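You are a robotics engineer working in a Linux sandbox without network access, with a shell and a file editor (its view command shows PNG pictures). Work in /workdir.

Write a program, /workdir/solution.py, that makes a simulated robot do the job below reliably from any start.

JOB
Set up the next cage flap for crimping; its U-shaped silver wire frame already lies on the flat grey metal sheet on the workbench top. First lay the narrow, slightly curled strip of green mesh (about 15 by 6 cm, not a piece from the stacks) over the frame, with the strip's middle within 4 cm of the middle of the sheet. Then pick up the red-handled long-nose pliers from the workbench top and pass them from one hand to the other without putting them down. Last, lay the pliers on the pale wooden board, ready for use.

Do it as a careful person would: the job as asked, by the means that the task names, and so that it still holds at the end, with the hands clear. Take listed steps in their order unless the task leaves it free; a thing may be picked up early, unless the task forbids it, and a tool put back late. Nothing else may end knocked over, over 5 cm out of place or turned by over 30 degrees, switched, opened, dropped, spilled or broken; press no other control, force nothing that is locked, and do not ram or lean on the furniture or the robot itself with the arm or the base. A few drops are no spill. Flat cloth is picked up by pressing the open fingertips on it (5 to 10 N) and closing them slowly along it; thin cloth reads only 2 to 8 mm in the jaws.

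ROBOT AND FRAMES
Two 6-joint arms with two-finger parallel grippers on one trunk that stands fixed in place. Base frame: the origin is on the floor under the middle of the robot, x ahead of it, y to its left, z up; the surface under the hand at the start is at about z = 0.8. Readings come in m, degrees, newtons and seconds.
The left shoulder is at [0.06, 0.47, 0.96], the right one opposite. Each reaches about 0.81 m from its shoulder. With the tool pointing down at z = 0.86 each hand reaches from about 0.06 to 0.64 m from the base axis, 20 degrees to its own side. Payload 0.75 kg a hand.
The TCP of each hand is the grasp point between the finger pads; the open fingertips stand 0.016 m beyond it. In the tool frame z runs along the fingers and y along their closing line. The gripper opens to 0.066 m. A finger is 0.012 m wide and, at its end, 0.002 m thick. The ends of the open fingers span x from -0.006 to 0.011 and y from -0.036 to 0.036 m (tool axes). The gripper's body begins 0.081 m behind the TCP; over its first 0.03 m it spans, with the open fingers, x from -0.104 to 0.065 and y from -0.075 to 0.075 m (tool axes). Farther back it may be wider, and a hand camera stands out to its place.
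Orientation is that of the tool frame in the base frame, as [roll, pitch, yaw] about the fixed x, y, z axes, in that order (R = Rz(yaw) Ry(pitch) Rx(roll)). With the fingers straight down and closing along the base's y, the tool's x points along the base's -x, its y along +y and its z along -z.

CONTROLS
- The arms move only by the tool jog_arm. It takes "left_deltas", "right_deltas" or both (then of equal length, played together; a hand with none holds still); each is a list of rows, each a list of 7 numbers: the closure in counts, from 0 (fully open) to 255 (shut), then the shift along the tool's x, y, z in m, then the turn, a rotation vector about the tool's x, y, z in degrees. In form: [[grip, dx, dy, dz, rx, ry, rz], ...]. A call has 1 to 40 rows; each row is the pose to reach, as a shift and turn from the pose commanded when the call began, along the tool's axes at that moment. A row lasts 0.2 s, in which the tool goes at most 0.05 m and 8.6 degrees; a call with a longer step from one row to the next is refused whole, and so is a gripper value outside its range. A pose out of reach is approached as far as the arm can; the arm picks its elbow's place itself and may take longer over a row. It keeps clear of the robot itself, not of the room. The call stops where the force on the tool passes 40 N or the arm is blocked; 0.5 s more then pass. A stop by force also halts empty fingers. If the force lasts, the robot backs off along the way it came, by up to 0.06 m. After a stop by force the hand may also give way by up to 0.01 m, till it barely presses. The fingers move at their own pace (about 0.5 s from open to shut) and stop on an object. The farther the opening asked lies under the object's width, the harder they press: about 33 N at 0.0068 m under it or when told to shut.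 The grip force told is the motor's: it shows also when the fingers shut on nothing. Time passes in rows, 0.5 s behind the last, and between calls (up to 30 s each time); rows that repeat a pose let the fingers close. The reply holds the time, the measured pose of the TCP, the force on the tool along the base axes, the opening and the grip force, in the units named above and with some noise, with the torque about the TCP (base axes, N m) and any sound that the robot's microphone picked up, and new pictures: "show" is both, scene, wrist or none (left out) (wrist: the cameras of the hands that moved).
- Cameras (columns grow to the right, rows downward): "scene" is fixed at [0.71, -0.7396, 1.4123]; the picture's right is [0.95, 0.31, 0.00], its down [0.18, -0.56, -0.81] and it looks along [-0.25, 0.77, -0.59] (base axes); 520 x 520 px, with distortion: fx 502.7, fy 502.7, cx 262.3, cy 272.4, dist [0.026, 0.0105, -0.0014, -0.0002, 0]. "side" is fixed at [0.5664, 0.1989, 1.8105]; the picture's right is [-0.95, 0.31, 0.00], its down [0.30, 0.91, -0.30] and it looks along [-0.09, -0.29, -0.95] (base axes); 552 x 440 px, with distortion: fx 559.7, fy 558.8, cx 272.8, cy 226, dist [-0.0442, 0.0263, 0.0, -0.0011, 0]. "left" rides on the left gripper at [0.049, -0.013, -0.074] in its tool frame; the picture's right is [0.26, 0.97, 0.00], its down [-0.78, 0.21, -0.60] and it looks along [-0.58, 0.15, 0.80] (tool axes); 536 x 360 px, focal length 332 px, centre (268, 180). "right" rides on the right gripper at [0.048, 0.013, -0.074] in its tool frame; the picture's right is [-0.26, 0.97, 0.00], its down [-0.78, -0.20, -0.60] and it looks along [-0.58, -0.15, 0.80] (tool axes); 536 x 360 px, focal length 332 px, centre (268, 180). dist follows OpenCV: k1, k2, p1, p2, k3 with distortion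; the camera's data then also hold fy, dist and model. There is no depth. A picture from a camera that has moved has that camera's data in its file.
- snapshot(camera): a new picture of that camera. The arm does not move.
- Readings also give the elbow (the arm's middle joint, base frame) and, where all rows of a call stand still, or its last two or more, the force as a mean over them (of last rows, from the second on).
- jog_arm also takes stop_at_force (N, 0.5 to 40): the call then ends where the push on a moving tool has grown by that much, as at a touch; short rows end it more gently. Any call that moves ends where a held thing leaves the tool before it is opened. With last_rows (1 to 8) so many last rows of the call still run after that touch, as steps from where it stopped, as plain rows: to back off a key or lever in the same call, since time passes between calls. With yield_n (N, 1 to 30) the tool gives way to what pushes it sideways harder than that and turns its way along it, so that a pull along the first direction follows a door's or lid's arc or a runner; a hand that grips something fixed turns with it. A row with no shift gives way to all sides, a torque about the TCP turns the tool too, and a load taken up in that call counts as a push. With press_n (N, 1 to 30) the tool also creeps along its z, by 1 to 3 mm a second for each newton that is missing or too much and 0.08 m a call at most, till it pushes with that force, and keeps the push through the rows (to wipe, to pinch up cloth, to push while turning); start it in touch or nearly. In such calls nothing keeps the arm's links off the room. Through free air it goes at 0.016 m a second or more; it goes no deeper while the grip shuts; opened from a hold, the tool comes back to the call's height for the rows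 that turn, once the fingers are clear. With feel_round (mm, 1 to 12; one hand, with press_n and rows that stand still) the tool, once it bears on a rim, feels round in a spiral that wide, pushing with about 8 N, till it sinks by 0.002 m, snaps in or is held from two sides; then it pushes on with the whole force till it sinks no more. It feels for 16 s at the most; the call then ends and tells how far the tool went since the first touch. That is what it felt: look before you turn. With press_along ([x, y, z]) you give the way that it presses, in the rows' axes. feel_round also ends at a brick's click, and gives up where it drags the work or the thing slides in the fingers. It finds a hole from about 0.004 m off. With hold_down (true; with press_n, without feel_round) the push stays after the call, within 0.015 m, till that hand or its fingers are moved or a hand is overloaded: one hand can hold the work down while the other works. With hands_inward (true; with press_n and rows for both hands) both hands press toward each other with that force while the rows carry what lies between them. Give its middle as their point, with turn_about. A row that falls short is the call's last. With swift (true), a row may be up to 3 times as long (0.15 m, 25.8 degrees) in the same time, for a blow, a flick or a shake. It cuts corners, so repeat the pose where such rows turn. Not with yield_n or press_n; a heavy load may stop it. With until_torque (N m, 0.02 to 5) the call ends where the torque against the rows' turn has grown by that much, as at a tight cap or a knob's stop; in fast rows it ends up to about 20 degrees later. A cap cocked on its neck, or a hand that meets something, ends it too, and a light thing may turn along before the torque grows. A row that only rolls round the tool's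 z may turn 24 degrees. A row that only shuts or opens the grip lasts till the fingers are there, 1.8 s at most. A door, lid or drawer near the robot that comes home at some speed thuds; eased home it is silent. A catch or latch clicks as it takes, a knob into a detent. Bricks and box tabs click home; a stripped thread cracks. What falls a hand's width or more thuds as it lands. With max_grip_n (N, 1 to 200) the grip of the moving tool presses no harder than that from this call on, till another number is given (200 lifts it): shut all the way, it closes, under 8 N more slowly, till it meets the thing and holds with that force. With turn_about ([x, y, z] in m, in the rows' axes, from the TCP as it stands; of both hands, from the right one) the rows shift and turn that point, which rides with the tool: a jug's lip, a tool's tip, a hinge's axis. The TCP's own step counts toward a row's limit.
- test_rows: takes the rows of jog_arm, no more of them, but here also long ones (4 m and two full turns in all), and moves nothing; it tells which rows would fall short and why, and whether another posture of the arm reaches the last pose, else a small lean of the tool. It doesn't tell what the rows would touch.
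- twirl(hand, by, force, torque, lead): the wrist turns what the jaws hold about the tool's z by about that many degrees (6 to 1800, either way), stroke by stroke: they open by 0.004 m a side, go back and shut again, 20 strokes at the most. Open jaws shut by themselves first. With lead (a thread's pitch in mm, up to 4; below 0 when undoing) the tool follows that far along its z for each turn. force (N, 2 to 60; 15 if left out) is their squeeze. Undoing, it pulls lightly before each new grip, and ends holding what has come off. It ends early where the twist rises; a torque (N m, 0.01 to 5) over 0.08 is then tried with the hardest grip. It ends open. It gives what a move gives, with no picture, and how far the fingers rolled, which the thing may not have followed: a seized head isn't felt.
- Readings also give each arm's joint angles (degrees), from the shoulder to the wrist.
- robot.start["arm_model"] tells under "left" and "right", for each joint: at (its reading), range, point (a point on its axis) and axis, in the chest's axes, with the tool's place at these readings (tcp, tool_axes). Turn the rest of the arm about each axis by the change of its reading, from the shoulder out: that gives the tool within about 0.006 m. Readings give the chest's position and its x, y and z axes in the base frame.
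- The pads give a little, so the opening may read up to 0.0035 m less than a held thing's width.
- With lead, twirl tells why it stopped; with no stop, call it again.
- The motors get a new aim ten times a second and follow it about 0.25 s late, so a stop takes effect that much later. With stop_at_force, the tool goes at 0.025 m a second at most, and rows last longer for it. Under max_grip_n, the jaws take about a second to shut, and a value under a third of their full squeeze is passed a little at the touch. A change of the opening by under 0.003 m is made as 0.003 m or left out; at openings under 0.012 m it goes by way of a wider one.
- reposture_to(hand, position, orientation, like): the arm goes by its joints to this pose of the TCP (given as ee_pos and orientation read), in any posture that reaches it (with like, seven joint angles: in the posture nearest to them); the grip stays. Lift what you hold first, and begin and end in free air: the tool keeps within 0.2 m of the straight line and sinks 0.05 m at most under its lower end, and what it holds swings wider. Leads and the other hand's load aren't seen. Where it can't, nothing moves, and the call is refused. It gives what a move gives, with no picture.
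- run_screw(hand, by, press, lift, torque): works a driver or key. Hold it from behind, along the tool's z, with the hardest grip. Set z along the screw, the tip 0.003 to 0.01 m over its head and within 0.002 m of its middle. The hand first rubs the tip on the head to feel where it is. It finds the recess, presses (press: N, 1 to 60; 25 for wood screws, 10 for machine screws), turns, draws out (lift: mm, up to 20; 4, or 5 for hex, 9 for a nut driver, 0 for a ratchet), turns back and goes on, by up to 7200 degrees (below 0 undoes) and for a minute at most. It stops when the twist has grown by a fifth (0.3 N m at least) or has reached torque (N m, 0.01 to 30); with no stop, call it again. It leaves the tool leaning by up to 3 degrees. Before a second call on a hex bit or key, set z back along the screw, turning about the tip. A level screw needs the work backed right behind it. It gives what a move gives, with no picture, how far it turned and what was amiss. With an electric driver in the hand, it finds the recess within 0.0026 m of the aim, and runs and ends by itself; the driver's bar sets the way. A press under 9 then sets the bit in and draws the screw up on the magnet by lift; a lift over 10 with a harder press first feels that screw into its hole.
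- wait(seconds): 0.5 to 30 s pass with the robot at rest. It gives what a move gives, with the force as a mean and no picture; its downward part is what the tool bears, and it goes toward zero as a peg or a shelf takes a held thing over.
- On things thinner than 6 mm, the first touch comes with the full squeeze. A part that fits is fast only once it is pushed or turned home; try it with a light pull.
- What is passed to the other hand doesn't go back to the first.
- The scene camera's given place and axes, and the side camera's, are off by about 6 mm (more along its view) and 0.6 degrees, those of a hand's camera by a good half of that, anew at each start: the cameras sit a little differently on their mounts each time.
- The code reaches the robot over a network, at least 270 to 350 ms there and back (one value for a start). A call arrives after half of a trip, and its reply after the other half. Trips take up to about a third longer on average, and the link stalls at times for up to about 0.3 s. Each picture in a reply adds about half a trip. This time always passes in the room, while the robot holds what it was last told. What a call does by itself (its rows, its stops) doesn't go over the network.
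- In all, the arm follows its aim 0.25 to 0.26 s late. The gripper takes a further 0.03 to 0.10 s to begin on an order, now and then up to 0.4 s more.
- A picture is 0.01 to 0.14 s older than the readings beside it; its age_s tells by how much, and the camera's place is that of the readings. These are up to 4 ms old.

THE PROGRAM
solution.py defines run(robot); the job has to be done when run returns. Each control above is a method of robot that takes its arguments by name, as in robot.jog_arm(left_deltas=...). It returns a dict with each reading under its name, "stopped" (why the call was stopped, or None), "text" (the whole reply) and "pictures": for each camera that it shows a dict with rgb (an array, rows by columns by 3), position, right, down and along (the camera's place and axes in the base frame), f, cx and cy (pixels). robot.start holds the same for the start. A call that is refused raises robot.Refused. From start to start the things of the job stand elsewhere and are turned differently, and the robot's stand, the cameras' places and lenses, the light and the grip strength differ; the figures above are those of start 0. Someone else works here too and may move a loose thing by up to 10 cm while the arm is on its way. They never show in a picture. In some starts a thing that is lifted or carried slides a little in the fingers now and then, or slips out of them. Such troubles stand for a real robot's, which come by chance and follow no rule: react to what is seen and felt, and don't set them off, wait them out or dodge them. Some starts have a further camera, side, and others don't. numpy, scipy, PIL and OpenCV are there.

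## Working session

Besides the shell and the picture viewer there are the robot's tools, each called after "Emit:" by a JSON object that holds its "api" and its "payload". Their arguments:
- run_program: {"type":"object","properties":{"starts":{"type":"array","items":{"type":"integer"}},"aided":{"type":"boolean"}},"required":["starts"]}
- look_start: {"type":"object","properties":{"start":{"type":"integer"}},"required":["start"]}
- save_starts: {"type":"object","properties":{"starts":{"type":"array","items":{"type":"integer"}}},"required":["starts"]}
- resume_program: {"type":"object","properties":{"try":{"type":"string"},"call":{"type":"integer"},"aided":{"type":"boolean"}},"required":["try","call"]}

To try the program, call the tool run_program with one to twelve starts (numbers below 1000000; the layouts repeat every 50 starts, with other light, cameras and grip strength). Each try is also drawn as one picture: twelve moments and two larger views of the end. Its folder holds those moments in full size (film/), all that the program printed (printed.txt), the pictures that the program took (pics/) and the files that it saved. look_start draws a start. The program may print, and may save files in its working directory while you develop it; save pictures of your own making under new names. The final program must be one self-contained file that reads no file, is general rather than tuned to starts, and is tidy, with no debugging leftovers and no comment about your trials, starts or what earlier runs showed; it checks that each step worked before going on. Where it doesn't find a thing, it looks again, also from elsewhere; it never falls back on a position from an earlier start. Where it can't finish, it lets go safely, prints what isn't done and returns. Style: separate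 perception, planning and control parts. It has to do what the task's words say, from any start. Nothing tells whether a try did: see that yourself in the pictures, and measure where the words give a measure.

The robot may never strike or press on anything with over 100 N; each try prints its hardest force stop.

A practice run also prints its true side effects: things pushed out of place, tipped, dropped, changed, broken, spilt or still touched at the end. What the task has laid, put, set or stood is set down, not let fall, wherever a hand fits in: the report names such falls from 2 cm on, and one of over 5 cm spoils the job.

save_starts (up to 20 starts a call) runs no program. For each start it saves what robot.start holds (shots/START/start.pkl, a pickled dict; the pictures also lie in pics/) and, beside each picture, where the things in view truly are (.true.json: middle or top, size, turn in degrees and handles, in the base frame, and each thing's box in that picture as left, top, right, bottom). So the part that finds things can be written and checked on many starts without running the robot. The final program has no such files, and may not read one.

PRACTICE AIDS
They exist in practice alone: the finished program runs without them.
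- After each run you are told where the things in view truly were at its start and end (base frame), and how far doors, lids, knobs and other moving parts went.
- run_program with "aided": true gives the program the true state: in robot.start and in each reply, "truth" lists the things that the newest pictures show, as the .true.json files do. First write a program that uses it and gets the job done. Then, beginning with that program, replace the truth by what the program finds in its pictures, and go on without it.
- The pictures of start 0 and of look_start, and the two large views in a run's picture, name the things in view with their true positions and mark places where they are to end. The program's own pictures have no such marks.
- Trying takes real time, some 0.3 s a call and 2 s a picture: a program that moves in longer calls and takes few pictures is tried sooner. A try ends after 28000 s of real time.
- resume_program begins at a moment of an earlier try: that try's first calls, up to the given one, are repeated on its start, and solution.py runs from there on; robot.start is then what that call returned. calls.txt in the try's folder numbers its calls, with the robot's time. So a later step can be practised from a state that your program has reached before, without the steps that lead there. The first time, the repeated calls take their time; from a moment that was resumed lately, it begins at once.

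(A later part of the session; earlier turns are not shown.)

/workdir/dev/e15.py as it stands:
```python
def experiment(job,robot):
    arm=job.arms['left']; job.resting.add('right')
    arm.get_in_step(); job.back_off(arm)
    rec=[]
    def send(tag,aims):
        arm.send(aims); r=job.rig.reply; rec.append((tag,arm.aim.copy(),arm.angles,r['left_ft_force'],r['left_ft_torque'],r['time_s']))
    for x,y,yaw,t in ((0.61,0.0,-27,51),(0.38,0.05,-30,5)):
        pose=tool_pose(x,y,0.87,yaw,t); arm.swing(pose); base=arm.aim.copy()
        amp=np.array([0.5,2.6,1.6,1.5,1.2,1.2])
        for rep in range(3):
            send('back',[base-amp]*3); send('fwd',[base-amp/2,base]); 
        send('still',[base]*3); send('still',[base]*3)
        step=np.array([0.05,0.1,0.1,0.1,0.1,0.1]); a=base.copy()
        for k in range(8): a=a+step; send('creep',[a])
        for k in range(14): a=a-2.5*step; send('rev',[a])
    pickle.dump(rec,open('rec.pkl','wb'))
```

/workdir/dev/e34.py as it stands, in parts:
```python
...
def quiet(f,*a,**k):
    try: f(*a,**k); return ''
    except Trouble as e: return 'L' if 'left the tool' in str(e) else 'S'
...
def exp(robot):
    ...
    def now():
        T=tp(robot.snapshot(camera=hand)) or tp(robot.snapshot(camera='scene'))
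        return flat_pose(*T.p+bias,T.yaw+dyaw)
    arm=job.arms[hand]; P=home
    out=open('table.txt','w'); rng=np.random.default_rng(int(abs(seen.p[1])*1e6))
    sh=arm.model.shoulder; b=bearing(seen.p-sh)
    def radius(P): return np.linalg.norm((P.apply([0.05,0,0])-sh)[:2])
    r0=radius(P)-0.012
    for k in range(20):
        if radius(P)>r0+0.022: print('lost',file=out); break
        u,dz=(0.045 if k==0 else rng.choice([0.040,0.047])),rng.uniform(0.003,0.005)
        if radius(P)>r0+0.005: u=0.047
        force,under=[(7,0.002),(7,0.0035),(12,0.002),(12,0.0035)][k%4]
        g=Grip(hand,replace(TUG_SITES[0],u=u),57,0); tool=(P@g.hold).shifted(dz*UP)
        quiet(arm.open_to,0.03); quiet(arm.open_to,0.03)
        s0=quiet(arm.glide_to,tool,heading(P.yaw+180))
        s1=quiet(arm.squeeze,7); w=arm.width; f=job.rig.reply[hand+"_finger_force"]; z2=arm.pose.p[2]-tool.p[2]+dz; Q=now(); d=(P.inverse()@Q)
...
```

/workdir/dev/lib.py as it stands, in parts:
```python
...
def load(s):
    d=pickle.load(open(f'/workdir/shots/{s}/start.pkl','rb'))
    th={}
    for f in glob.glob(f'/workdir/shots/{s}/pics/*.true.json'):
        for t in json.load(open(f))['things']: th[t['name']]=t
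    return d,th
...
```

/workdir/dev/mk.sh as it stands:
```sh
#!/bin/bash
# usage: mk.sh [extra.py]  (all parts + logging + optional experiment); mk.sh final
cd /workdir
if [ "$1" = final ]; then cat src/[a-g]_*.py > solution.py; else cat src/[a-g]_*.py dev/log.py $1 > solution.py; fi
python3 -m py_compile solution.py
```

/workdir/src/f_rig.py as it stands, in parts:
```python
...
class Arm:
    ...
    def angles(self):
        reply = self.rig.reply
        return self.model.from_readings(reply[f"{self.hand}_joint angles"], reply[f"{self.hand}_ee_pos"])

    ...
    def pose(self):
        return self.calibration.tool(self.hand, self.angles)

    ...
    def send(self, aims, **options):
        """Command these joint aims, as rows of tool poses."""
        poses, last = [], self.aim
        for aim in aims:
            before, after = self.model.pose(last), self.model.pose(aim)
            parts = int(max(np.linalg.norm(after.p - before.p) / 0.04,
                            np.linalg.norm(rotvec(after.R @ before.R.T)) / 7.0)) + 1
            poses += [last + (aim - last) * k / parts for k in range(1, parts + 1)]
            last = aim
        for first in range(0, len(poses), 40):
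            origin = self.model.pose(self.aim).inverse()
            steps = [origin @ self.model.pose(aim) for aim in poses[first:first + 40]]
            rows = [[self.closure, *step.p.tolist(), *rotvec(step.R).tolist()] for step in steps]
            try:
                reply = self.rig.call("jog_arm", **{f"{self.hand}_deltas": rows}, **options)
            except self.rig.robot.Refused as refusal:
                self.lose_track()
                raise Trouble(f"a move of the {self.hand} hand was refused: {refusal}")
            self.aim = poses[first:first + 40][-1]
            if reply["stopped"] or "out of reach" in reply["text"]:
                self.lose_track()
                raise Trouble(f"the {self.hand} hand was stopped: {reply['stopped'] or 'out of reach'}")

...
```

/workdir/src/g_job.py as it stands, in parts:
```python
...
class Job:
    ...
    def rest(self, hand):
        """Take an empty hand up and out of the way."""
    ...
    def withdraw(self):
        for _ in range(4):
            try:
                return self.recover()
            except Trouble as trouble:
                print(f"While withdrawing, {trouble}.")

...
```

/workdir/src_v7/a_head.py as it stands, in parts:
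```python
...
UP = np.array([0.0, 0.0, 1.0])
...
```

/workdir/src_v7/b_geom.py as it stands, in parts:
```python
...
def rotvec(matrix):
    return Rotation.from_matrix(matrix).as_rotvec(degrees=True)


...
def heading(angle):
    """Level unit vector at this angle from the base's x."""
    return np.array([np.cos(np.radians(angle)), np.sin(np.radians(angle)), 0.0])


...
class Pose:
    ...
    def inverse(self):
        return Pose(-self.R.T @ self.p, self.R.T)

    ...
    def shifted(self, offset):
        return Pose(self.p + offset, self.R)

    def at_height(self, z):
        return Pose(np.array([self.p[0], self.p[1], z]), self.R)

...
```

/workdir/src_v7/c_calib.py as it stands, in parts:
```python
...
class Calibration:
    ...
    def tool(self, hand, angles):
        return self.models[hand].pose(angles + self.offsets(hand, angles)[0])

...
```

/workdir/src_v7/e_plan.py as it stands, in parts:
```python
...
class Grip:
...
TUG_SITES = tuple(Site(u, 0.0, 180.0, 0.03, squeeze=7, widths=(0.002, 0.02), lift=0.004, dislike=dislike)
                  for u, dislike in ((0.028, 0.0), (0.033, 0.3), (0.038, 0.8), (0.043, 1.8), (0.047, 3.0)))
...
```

Emit:
{"api": "run_program", "payload": {"starts": [167,22], "aided": true}}

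```text
start 167: the program ran to its end; ended at 133 s after 68 calls; force stops 0; side effects: none; picture: runs/063_start167/film.png
truly, at the start (base frame, m): curled fifteen by six centimetre mesh panel middle [0.356, -0.019, 0.807], turned 34.0 degrees; zinc sheet middle [0.46, -0.23, 0.801], turned -90.0 degrees; long-nose pliers middle [0.738, 0.008, 0.807], turned -153.0 degrees; cage base board middle [0.43, 0.15, 0.807], turned 0.0 degrees; wire frame middle [0.501, -0.209, 0.803], turned -90.0 degrees
truly, at the end (base frame, m): curled fifteen by six centimetre mesh panel middle [0.356, -0.019, 0.807], turned 34.0 degrees; zinc sheet middle [0.46, -0.23, 0.801], turned -90.0 degrees; long-nose pliers middle [0.753, 0.014, 0.807], turned -151.0 degrees; cage base board middle [0.43, 0.15, 0.807], turned 0.0 degrees; long-nose pliers handle middle [0.782, 0.004, 0.807], turned to 0.0 degrees (shut 0.0, open 30.0); row of wire tips middle [0.791, 0.091, 0.837], turned to -0.0 degrees (shut 0.0, open 120.0); row of wire tips middle [0.792, 0.09, 0.836], turned to -0.0 degrees (shut 0.0, open 120.0); row of wire tips middle [0.79, 0.091, 0.834], turned to -0.0 degrees (shut 0.0, open 120.0); row of wire tips middle [0.792, 0.09, 0.83], turned to -0.0 degrees (shut 0.0, open 120.0); row of wire tips middle [0.792, 0.091, 0.832], turned to -0.0 degrees (shut 0.0, open 120.0); row of wire tips middle [0.793, 0.09, 0.828], turned to -0.0 degrees (shut 0.0, open 120.0); row of wire tips middle [0.792, 0.091, 0.826], turned to -0.0 degrees (shut 0.0, open 120.0); row of wire tips middle [0.792, 0.09, 0.824], turned to -0.0 degrees (shut 0.0, open 120.0); row of wire tips middle [0.791, 0.091, 0.82], turned to -0.0 degrees (shut 0.0, open 120.0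); row of wire tips middle [0.792, 0.091, 0.822], turned to -0.0 degrees (shut 0.0, open 120.0); row of wire ends middle [0.792, 0.095, 0.83], turned to 0.0 degrees (shut 0.0, open 100.0)
truly, parts that move: long-nose pliers handle turns from 0 (shut) to 30 (open) degrees: 0 at the start, 0 to 0 on the way, 0 at the end; row of wire tips turns from 0 (shut) to 120 (open) degrees: -0 at the start, -0 to -0 on the way, -0 at the end; row of wire tips turns from 0 (shut) to 120 (open) degrees: -0 at the start, -0 to -0 on the way, -0 at the end; row of wire tips turns from 0 (shut) to 120 (open) degrees: -0 at the start, -0 to -0 on the way, -0 at the end; row of wire tips turns from 0 (shut) to 120 (open) degrees: -0 at the start, -0 to -0 on the way, -0 at the end; row of wire tips turns from 0 (shut) to 120 (open) degrees: -0 at the start, -0 to -0 on the way, -0 at the end; row of wire tips turns from 0 (shut) to 120 (open) degrees: -0 at the start, -0 to -0 on the way, -0 at the end; row of wire tips turns from 0 (shut) to 120 (open) degrees: -0 at the start, -0 to -0 on the way, -0 at the end

start 22: the program ran to its end; ended at 377 s after 230 calls; force stops 0; side effects: nose pliers was dragged, not carried; picture: runs/063_start22/film.png
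truly, at the start (base frame, m): curled fifteen by six centimetre mesh panel middle [0.427, -0.029, 0.807], turned 106.0 degrees; zinc sheet middle [0.46, -0.23, 0.801], turned -90.0 degrees; long-nose pliers middle [0.729, -0.002, 0.807], turned -139.0 degrees; cage base board middle [0.353, 0.202, 0.807], turned -68.0 degrees; wire frame middle [0.501, -0.209, 0.803], turned -90.0 degrees; bottle cap middle [0.639, -0.431, 0.995], turned -70.0 degrees
truly, at the end (base frame, m): curled fifteen by six centimetre mesh panel middle [0.427, -0.029, 0.807], turned 106.0 degrees; zinc sheet middle [0.46, -0.23, 0.801], turned -90.0 degrees; long-nose pliers middle [0.759, 0.024, 0.807], turned -150.0 degrees; cage base board middle [0.353, 0.202, 0.807], turned -68.0 degrees; long-nose pliers handle middle [0.788, 0.014, 0.807], turned to -0.0 degrees (shut 0.0, open 30.0); wire frame middle [0.501, -0.209, 0.803], turned -90.0 degrees; row of wire tips middle [0.792, 0.091, 0.826], turned to -0.0 degrees (shut 0.0, open 120.0); row of wire tips middle [0.791, 0.091, 0.82], turned to -0.0 degrees (shut 0.0, open 120.0); row of wire tips middle [0.792, 0.09, 0.818], turned to 0.0 degrees (shut 0.0, open 120.0); row of wire ends middle [0.792, 0.095, 0.822], turned to -0.0 degrees (shut 0.0, open 100.0); spike stand middle [0.776, 0.133, 0.867], turned -90.0 degrees; mesh square middle [0.791, 0.133, 0.848], turned -90.0 degrees; mesh square middle [0.792, 0.133, 0.846], turned -90.0 degrees; mesh square middle [0.792, 0.133, 0.844], turned -90.0 degrees; mesh square middle [0.792, 0.133, 0.842], turned -90.0 degrees; mesh square middle [0.792, 0.133, 0.838], turned -91.0 degrees
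truly, parts that move: long-nose pliers handle turns from 0 (shut) to 30 (open) degrees: 0 at the start, 0 to 0 on the way, -0 at the end; row of wire tips turns from 0 (shut) to 120 (open) degrees: -0 at the start, -0 to -0 on the way, -0 at the end; row of wire tips turns from 0 (shut) to 120 (open) degrees: -0 at the start, -0 to -0 on the way, -0 at the end; row of wire tips turns from 0 (shut) to 120 (open) degrees: -0 at the start, -0 to -0 on the way, -0 at the end; row of wire tips turns from 0 (shut) to 120 (open) degrees: -0 at the start, -0 to -0 on the way, -0 at the end; row of wire tips turns from 0 (shut) to 120 (open) degrees: 0 at the start, 0 to 0 on the way, 0 at the end; row of wire tips turns from 0 (shut) to 120 (open) degrees: -0 at the start, -0 to -0 on the way, -0 at the end; row of wire tips turns from 0 (shut) to 120 (open) degrees: -0 at the start, -0 to -0 on the way, -0 at the end
```

```bash
cd /workdir; for f in runs/063*/table.txt; do echo $f; cut -c1-150 $f; done
```

```text
runs/063_start167/table.txt
F2 ask 5.0 h1.8 u47 e30  w7.6 f4.8 d -1,0,0 | L w4.0 f0.0 dz6 pull -3
F1 ask 5.0 h2.3 u47 e27  w7.4 f11.1 d -0,0,1 | L w4.2 f0.0 dz5 pull -12
lost
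runs/063_start22/table.txt
F2 ask 5.0 h3.1 u47 e35  w7.5 f2.7 d 0,-0,-1 | L w6.0 f0.1 dz4 pull 2
F1 ask 5.0 h2.4 u47 e37  w7.3 f2.4 d -1,-1,-2 | L w4.0 f0.0 dz1 pull -0
F3 ask 5.0 h2.1 u47 e36  w7.3 f6.8 d -0,-1,-1 | L w4.0 f0.0 dz2 pull -9
F2 ask 0.0 h1.6 u47 e31  w7.3 f7.0 d -0,-1,-1 |  w6.3 f3.1 dz2 pull 29
F2 ask 7.0 h2.2 u40 e38  w9.2 f9.5 d -0,-1,-1 |  w8.8 f8.8 dz5 pull 28
F1 ask 5.0 h3.4 u47 e42  w7.3 f9.2 d -0,-1,-1 | L w5.3 f0.1 dz-1 pull -14
F3 ask 5.0 h3.4 u47 e35  w7.5 f2.3 d 0,0,-0 | L w5.7 f0.0 dz3 pull 5
F2 ask 0.0 h2.4 u47 e38  w7.3 f8.5 d -0,-1,-1 |  w6.3 f6.3 dz3 pull 28
F2 ask 5.0 h2.0 u47 e43  w7.3 f12.1 d -0,-1,-1 | L w4.0 f0.1 dz1 pull -2
F1 ask 7.0 h3.1 u40 e37  w9.5 f7.0 d 0,0,-0 | L w6.0 f0.2 dz1 pull -10
F3 ask 5.0 h3.1 u47 e36  w6.5 f17.2 d 0,-0,-1 | L w4.0 f0.0 dz2 pull -37
lost
```

```bash
cd /workdir; python3 - <<'E'
s=open('dev/e34.py').read()
i=s.index("    for k in range(20):")
s=s[:i]+'''    for k in range(14):
        if radius(P)>r0+0.026: print('lost',file=out); break
        u,dz=(0.045 if k==0 else rng.choice([0.040,0.047])),rng.uniform(0.002,0.004)
        if radius(P)>r0+0.005: u=0.047
        force=[2,3][k%2]; stepwise=(k//2)%2==0
        g=Grip(hand,replace(TUG_SITES[0],u=u),57,0); tool=(P@g.hold).shifted(dz*UP)
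        quiet(arm.open_to,0.03); quiet(arm.open_to,0.03)
        s0=quiet(arm.glide_to,tool,heading(P.yaw+180))
        arm.closure=255; s1=quiet(arm.send,[arm.aim]*10,max_grip_n=force)
        w=arm.width; f=job.rig.reply[hand+"_finger_force"]; z2=arm.pose.p[2]-tool.p[2]+dz; Q=now(); d=(P.inverse()@Q)
        o=f'F{force} h{z2*1e3:.1f} u{u*1e3:.0f} e{arm.angles[2]:.0f} {s0}{s1} w{w*1e3:.1f} f{f} d {d.p[0]*1e3:.0f},{d.p[1]*1e3:.0f},{d.yaw:.0f}'
        a=arm.pose
        for L in ((0.003,0.007,0.012,0.02,0.035) if stepwise else (0.035,)):
            s2=quiet(arm.trace,[a.shifted(L*heading(P.yaw)+0.001*UP)],0.006); R=now(); d=Q.inverse()@R; m=P.R.T@(arm.pose.p-a.p)*1e3
            o+=f' |{s2} {m[0]:.0f},{m[1]:.0f},{m[2]:.0f} r{np.linalg.norm(rotvec(arm.pose.R@a.R.T)):.0f} w{arm.width*1e3:.1f} f{job.rig.reply[hand+"_finger_force"]:.0f} p{d.p[0]*1e3:.0f}'
            if s2: break
        if d.p[0]>0.015 and not s2: quiet(arm.trace,[arm.pose.at_height(a.p[2]).shifted(-(r0-radius(R))*heading(P.yaw))],0.005)
        quiet(arm.open_to,0.03); quiet(arm.open_to,0.03); quiet(job.back_off,arm)
        P=now(); print(o,file=out,flush=True)
    job.withdraw(); job.rest(hand); robot.snapshot(camera=hand)
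'''
open('dev/e36.py','w').write(s)
E
dev/mk.sh dev/e36.py
```

```text
(no output)
```

Emit:
{"api": "run_program", "payload": {"starts": [167,22], "aided": true}}

```text
start 167: the program ran to its end; ended at 512 s after 322 calls; force stops 4, the hardest at 40 N; side effects: nose pliers was dragged, not carried; picture: runs/064_start167/film.png
truly, at the start (base frame, m): curled fifteen by six centimetre mesh panel middle [0.356, -0.019, 0.807], turned 34.0 degrees; zinc sheet middle [0.46, -0.23, 0.801], turned -90.0 degrees; long-nose pliers middle [0.738, 0.008, 0.807], turned -153.0 degrees; cage base board middle [0.43, 0.15, 0.807], turned 0.0 degrees; wire frame middle [0.501, -0.209, 0.803], turned -90.0 degrees
truly, at the end (base frame, m): curled fifteen by six centimetre mesh panel middle [0.356, -0.019, 0.807], turned 34.0 degrees; zinc sheet middle [0.46, -0.23, 0.801], turned -90.0 degrees; long-nose pliers middle [0.742, 0.02, 0.807], turned -145.0 degrees; cage base board middle [0.43, 0.15, 0.807], turned 0.0 degrees; wire frame middle [0.501, -0.209, 0.803], turned -90.0 degrees; bottle cap middle [0.639, -0.431, 0.995], turned -70.0 degrees
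truly, parts that move: long-nose pliers handle turns from 0 (shut) to 30 (open) degrees: 0 at the start, 0 to 0 on the way, 0 at the end; row of wire tips turns from 0 (shut) to 120 (open) degrees: -0 at the start, -0 to -0 on the way, -0 at the end; row of wire tips turns from 0 (shut) to 120 (open) degrees: -0 at the start, -0 to -0 on the way, -0 at the end; row of wire tips turns from 0 (shut) to 120 (open) degrees: -0 at the start, -0 to -0 on the way, -0 at the end; row of wire tips turns from 0 (shut) to 120 (open) degrees: -0 at the start, -0 to -0 on the way, -0 at the end; row of wire tips turns from 0 (shut) to 120 (open) degrees: -0 at the start, -0 to -0 on the way, -0 at the end; row of wire tips turns from 0 (shut) to 120 (open) degrees: -0 at the start, -0 to -0 on the way, -0 at the end; row of wire tips turns from 0 (shut) to 120 (open) degrees: -0 at the start, -0 to -0 on the way, -0 at the end

start 22: the program ran to its end; ended at 171 s after 95 calls; force stops 0; side effects: nose pliers was dragged, not carried; picture: runs/064_start22/film.png
truly, at the start (base frame, m): curled fifteen by six centimetre mesh panel middle [0.427, -0.029, 0.807], turned 106.0 degrees; zinc sheet middle [0.46, -0.23, 0.801], turned -90.0 degrees; long-nose pliers middle [0.729, -0.002, 0.807], turned -139.0 degrees; cage base board middle [0.353, 0.202, 0.807], turned -68.0 degrees; wire frame middle [0.501, -0.209, 0.803], turned -90.0 degrees; bottle cap middle [0.639, -0.431, 0.995], turned -70.0 degrees
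truly, at the end (base frame, m): curled fifteen by six centimetre mesh panel middle [0.427, -0.029, 0.807], turned 106.0 degrees; zinc sheet middle [0.46, -0.23, 0.801], turned -90.0 degrees; long-nose pliers middle [0.747, 0.019, 0.807], turned -144.0 degrees; cage base board middle [0.353, 0.202, 0.807], turned -68.0 degrees; wire frame middle [0.501, -0.209, 0.803], turned -90.0 degrees; bottle cap middle [0.639, -0.431, 0.995], turned -70.0 degrees
truly, parts that move: long-nose pliers handle turns from 0 (shut) to 30 (open) degrees: 0 at the start, 0 to 0 on the way, -0 at the end; row of wire tips turns from 0 (shut) to 120 (open) degrees: -0 at the start, -0 to -0 on the way, -0 at the end; row of wire tips turns from 0 (shut) to 120 (open) degrees: -0 at the start, -0 to -0 on the way, -0 at the end; row of wire tips turns from 0 (shut) to 120 (open) degrees: -0 at the start, -0 to -0 on the way, -0 at the end; row of wire tips turns from 0 (shut) to 120 (open) degrees: -0 at the start, -0 to -0 on the way, -0 at the end; row of wire tips turns from 0 (shut) to 120 (open) degrees: -0 at the start, -0 to -0 on the way, -0 at the end; row of wire tips turns from 0 (shut) to 120 (open) degrees: -0 at the start, -0 to -0 on the way, -0 at the end; row of wire tips turns from 0 (shut) to 120 (open) degrees: 0 at the start, 0 to 0 on the way, 0 at the end
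```

```bash
cd /workdir; for f in runs/064*/table.txt; do echo $f; cut -c1-230 $f; done
```

```text
runs/064_start167/table.txt
F2 h1.7 u47 e30  w8.0 f3.6 d -1,1,1 | 2,1,2 r0 w7.2 f2 p-1 | 7,1,1 r0 w7.2 f2 p3 | 11,0,1 r0 w7.0 f1 p9 |L 19,-1,3 r1 w0.0 f2 p7
F3 h2.9 u47 e34  w7.8 f5.2 d -1,2,1 | 2,0,1 r0 w7.8 f6 p2 | 6,1,0 r0 w7.6 f5 p6 | 11,0,1 r0 w7.6 f5 p11 | 19,0,1 r0 w7.6 f5 p19 | 34,1,2 r0 w7.4 f5 p34
F2 h3.6 u40 e34  w9.9 f4.4 d -1,1,2 | 34,-1,2 r1 w9.3 f2 p33
F3 h1.8 u47 e38  w8.2 f5.5 d -0,3,2 | 35,-2,1 r1 w8.0 f2 p35
F2 h2.9 u40 e34  w9.3 f12.5 d 0,0,0 | 2,1,2 r1 w9.3 f12 p1 | 6,1,1 r0 w9.1 f12 p5 | 11,0,1 r0 w9.1 f12 p10 | 19,0,2 r0 w9.1 f12 p17 | 33,-0,3 r0 w9.1 f12 p34
F3 h1.9 u47 e38  w7.8 f5.0 d -0,1,2 | 2,-0,3 r0 w7.4 f5 p1 | 6,0,2 r0 w7.4 f4 p5 | 11,-0,2 r0 w7.4 f4 p10 | 19,-0,3 r0 w7.2 f4 p18 | 34,-1,2 r0 w7.2 f4 p34
F2 h3.7 u40 e34  w9.5 f4.1 d -1,3,2 | 33,-1,5 r1 w5.5 f4 p23
F3 h3.5 u47 e39  w7.8 f2.3 d -0,0,1 | 34,-1,2 r0 w6.7 f25 p31
F2 h2.4 u47 e38  w8.0 f3.1 d -0,0,1 | 1,-0,1 r0 w8.0 f3 p1 | 6,-1,1 r0 w8.0 f3 p5 | 11,-0,1 r0 w7.8 f3 p10 | 19,-1,1 r0 w7.8 f3 p18 | 33,1,2 r0 w7.8 f2 p33
F3 h1.9 u47 e38  w8.0 f5.5 d 0,0,0 | 2,-1,2 r0 w8.0 f3 p1 | 6,1,2 r0 w8.0 f3 p5 | 11,1,2 r0 w8.0 f3 p10 | 18,2,2 r1 w7.8 f3 p18 | 33,1,4 r1 w7.8 f3 p32
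F2 h1.4 u47 e40  w7.4 f4.1 d -1,2,3 |L 17,-0,4 r1 w0.0 f4 p-2
F3 h1.8 u47 e37  w8.0 f5.4 d 0,0,-0 |L 19,-2,0 r0 w0.0 f5 p-20
F2 h11.6 u47 e22 S w27.0 f0.0 d 0,0,-0 |S 5,-0,-9 r1 w19.9 f0 p0
F3 h9.8 u47 e23  w0.0 f5.1 d 0,0,-0 |S 1,-0,8 r0 w0.0 f0 p0
runs/064_start22/table.txt
F2 h1.9 u47 e35  w7.7 f3.4 d 0,-1,-2 | 1,-1,3 r0 w7.5 f3 p0 | 5,-1,3 r0 w6.5 f1 p3 | 10,0,4 r1 w6.5 f3 p8 | 17,-0,4 r1 w6.3 f3 p13 | 32,-0,5 r1 w6.3 f3 p28
F3 h2.5 u47 e42  w7.7 f3.0 d -1,-3,-3 |L 4,-1,2 r0 w0.0 f0 p-14
F2 h2.6 u47 e34  w7.0 f13.5 d 0,-2,-1 |L 13,-1,3 r0 w0.0 f0 p-23
lost
```

```bash
cd /workdir; python3 - <<'E'
import json,glob,re
rows=[]
for d in glob.glob('shots/*'):
    s=int(d.split('/')[-1])
    if s>=50: continue
    P=None
    for f in glob.glob(d+'/**/*.true.json',recursive=True):
        j=json.load(open(f)); j=j if isinstance(j,list) else j.get('things',j)
        for t in j:
            if t['name']=='long-nose pliers': P=t
    if P: rows.append((s,P['centre'][0],P['centre'][1],P['yaw']))
for r in sorted(rows,key=lambda r:-r[1]): print('%2d %.3f %+.3f %4.0f'%r,end=' | ')
E
```

```text
 0 0.777 +0.010  156 | 29 0.766 -0.083 -175 | 17 0.738 +0.008 -153 | 22 0.729 -0.002 -139 | 11 0.721 +0.000  129 |  8 0.718 +0.076 -177 | 36 0.716 -0.015 -111 | 13 0.712 -0.034 -151 | 19 0.699 +0.015 -151 | 12 0.680 -0.091 -167 |  1 0.676 -0.107   68 | 23 0.674 -0.052 -172 | 34 0.674 -0.125  134 | 39 0.673 +0.001  -38 |  9 0.673 -0.040  136 | 38 0.673 -0.089  103 | 28 0.673 -0.063 -179 | 30 0.672 -0.121 -177 |  7 0.658 +0.063   99 | 15 0.656 -0.044  177 | 35 0.651 +0.071  172 | 24 0.650 -0.002  -83 | 20 0.637 -0.041    9 | 37 0.634 -0.075  -91 |  2 0.630 +0.026   68 | 10 0.629 +0.003    8 | 27 0.620 -0.050 -122 |  4 0.618 -0.027 -178 | 14 0.609 +0.045 -108 | 32 0.605 +0.050  100 | 18 0.588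 +0.042   81 |  3 0.586 +0.032  -62 | 31 0.579 +0.016  -92 | 16 0.571 -0.008 -135 | 25 0.568 -0.052  163 |  6 0.568 +0.039  133 |  5 0.555 -0.028   75 | 33 0.540 -0.074  -26 | 21 0.537 -0.015   25 | 26 0.523 +0.049   11 | 
```

```bash
cd /workdir; python3 - <<'E'
p='src/f_rig.py'; s=open(p).read()
old='''            parts = int(max(np.linalg.norm(after.p - before.p) / 0.04,
                            np.linalg.norm(rotvec(after.R @ before.R.T)) / 7.0)) + 1
'''
new='''            parts = int(max(np.linalg.norm(after.p - before.p) / 0.04, np.abs(aim - last).max() / 12.0,
                            np.linalg.norm(rotvec(after.R @ before.R.T)) / 7.0)) + 1
'''
assert old in s; open(p,'w').write(s.replace(old,new))
E
dev/mk.sh
```

```text
(no output)
```

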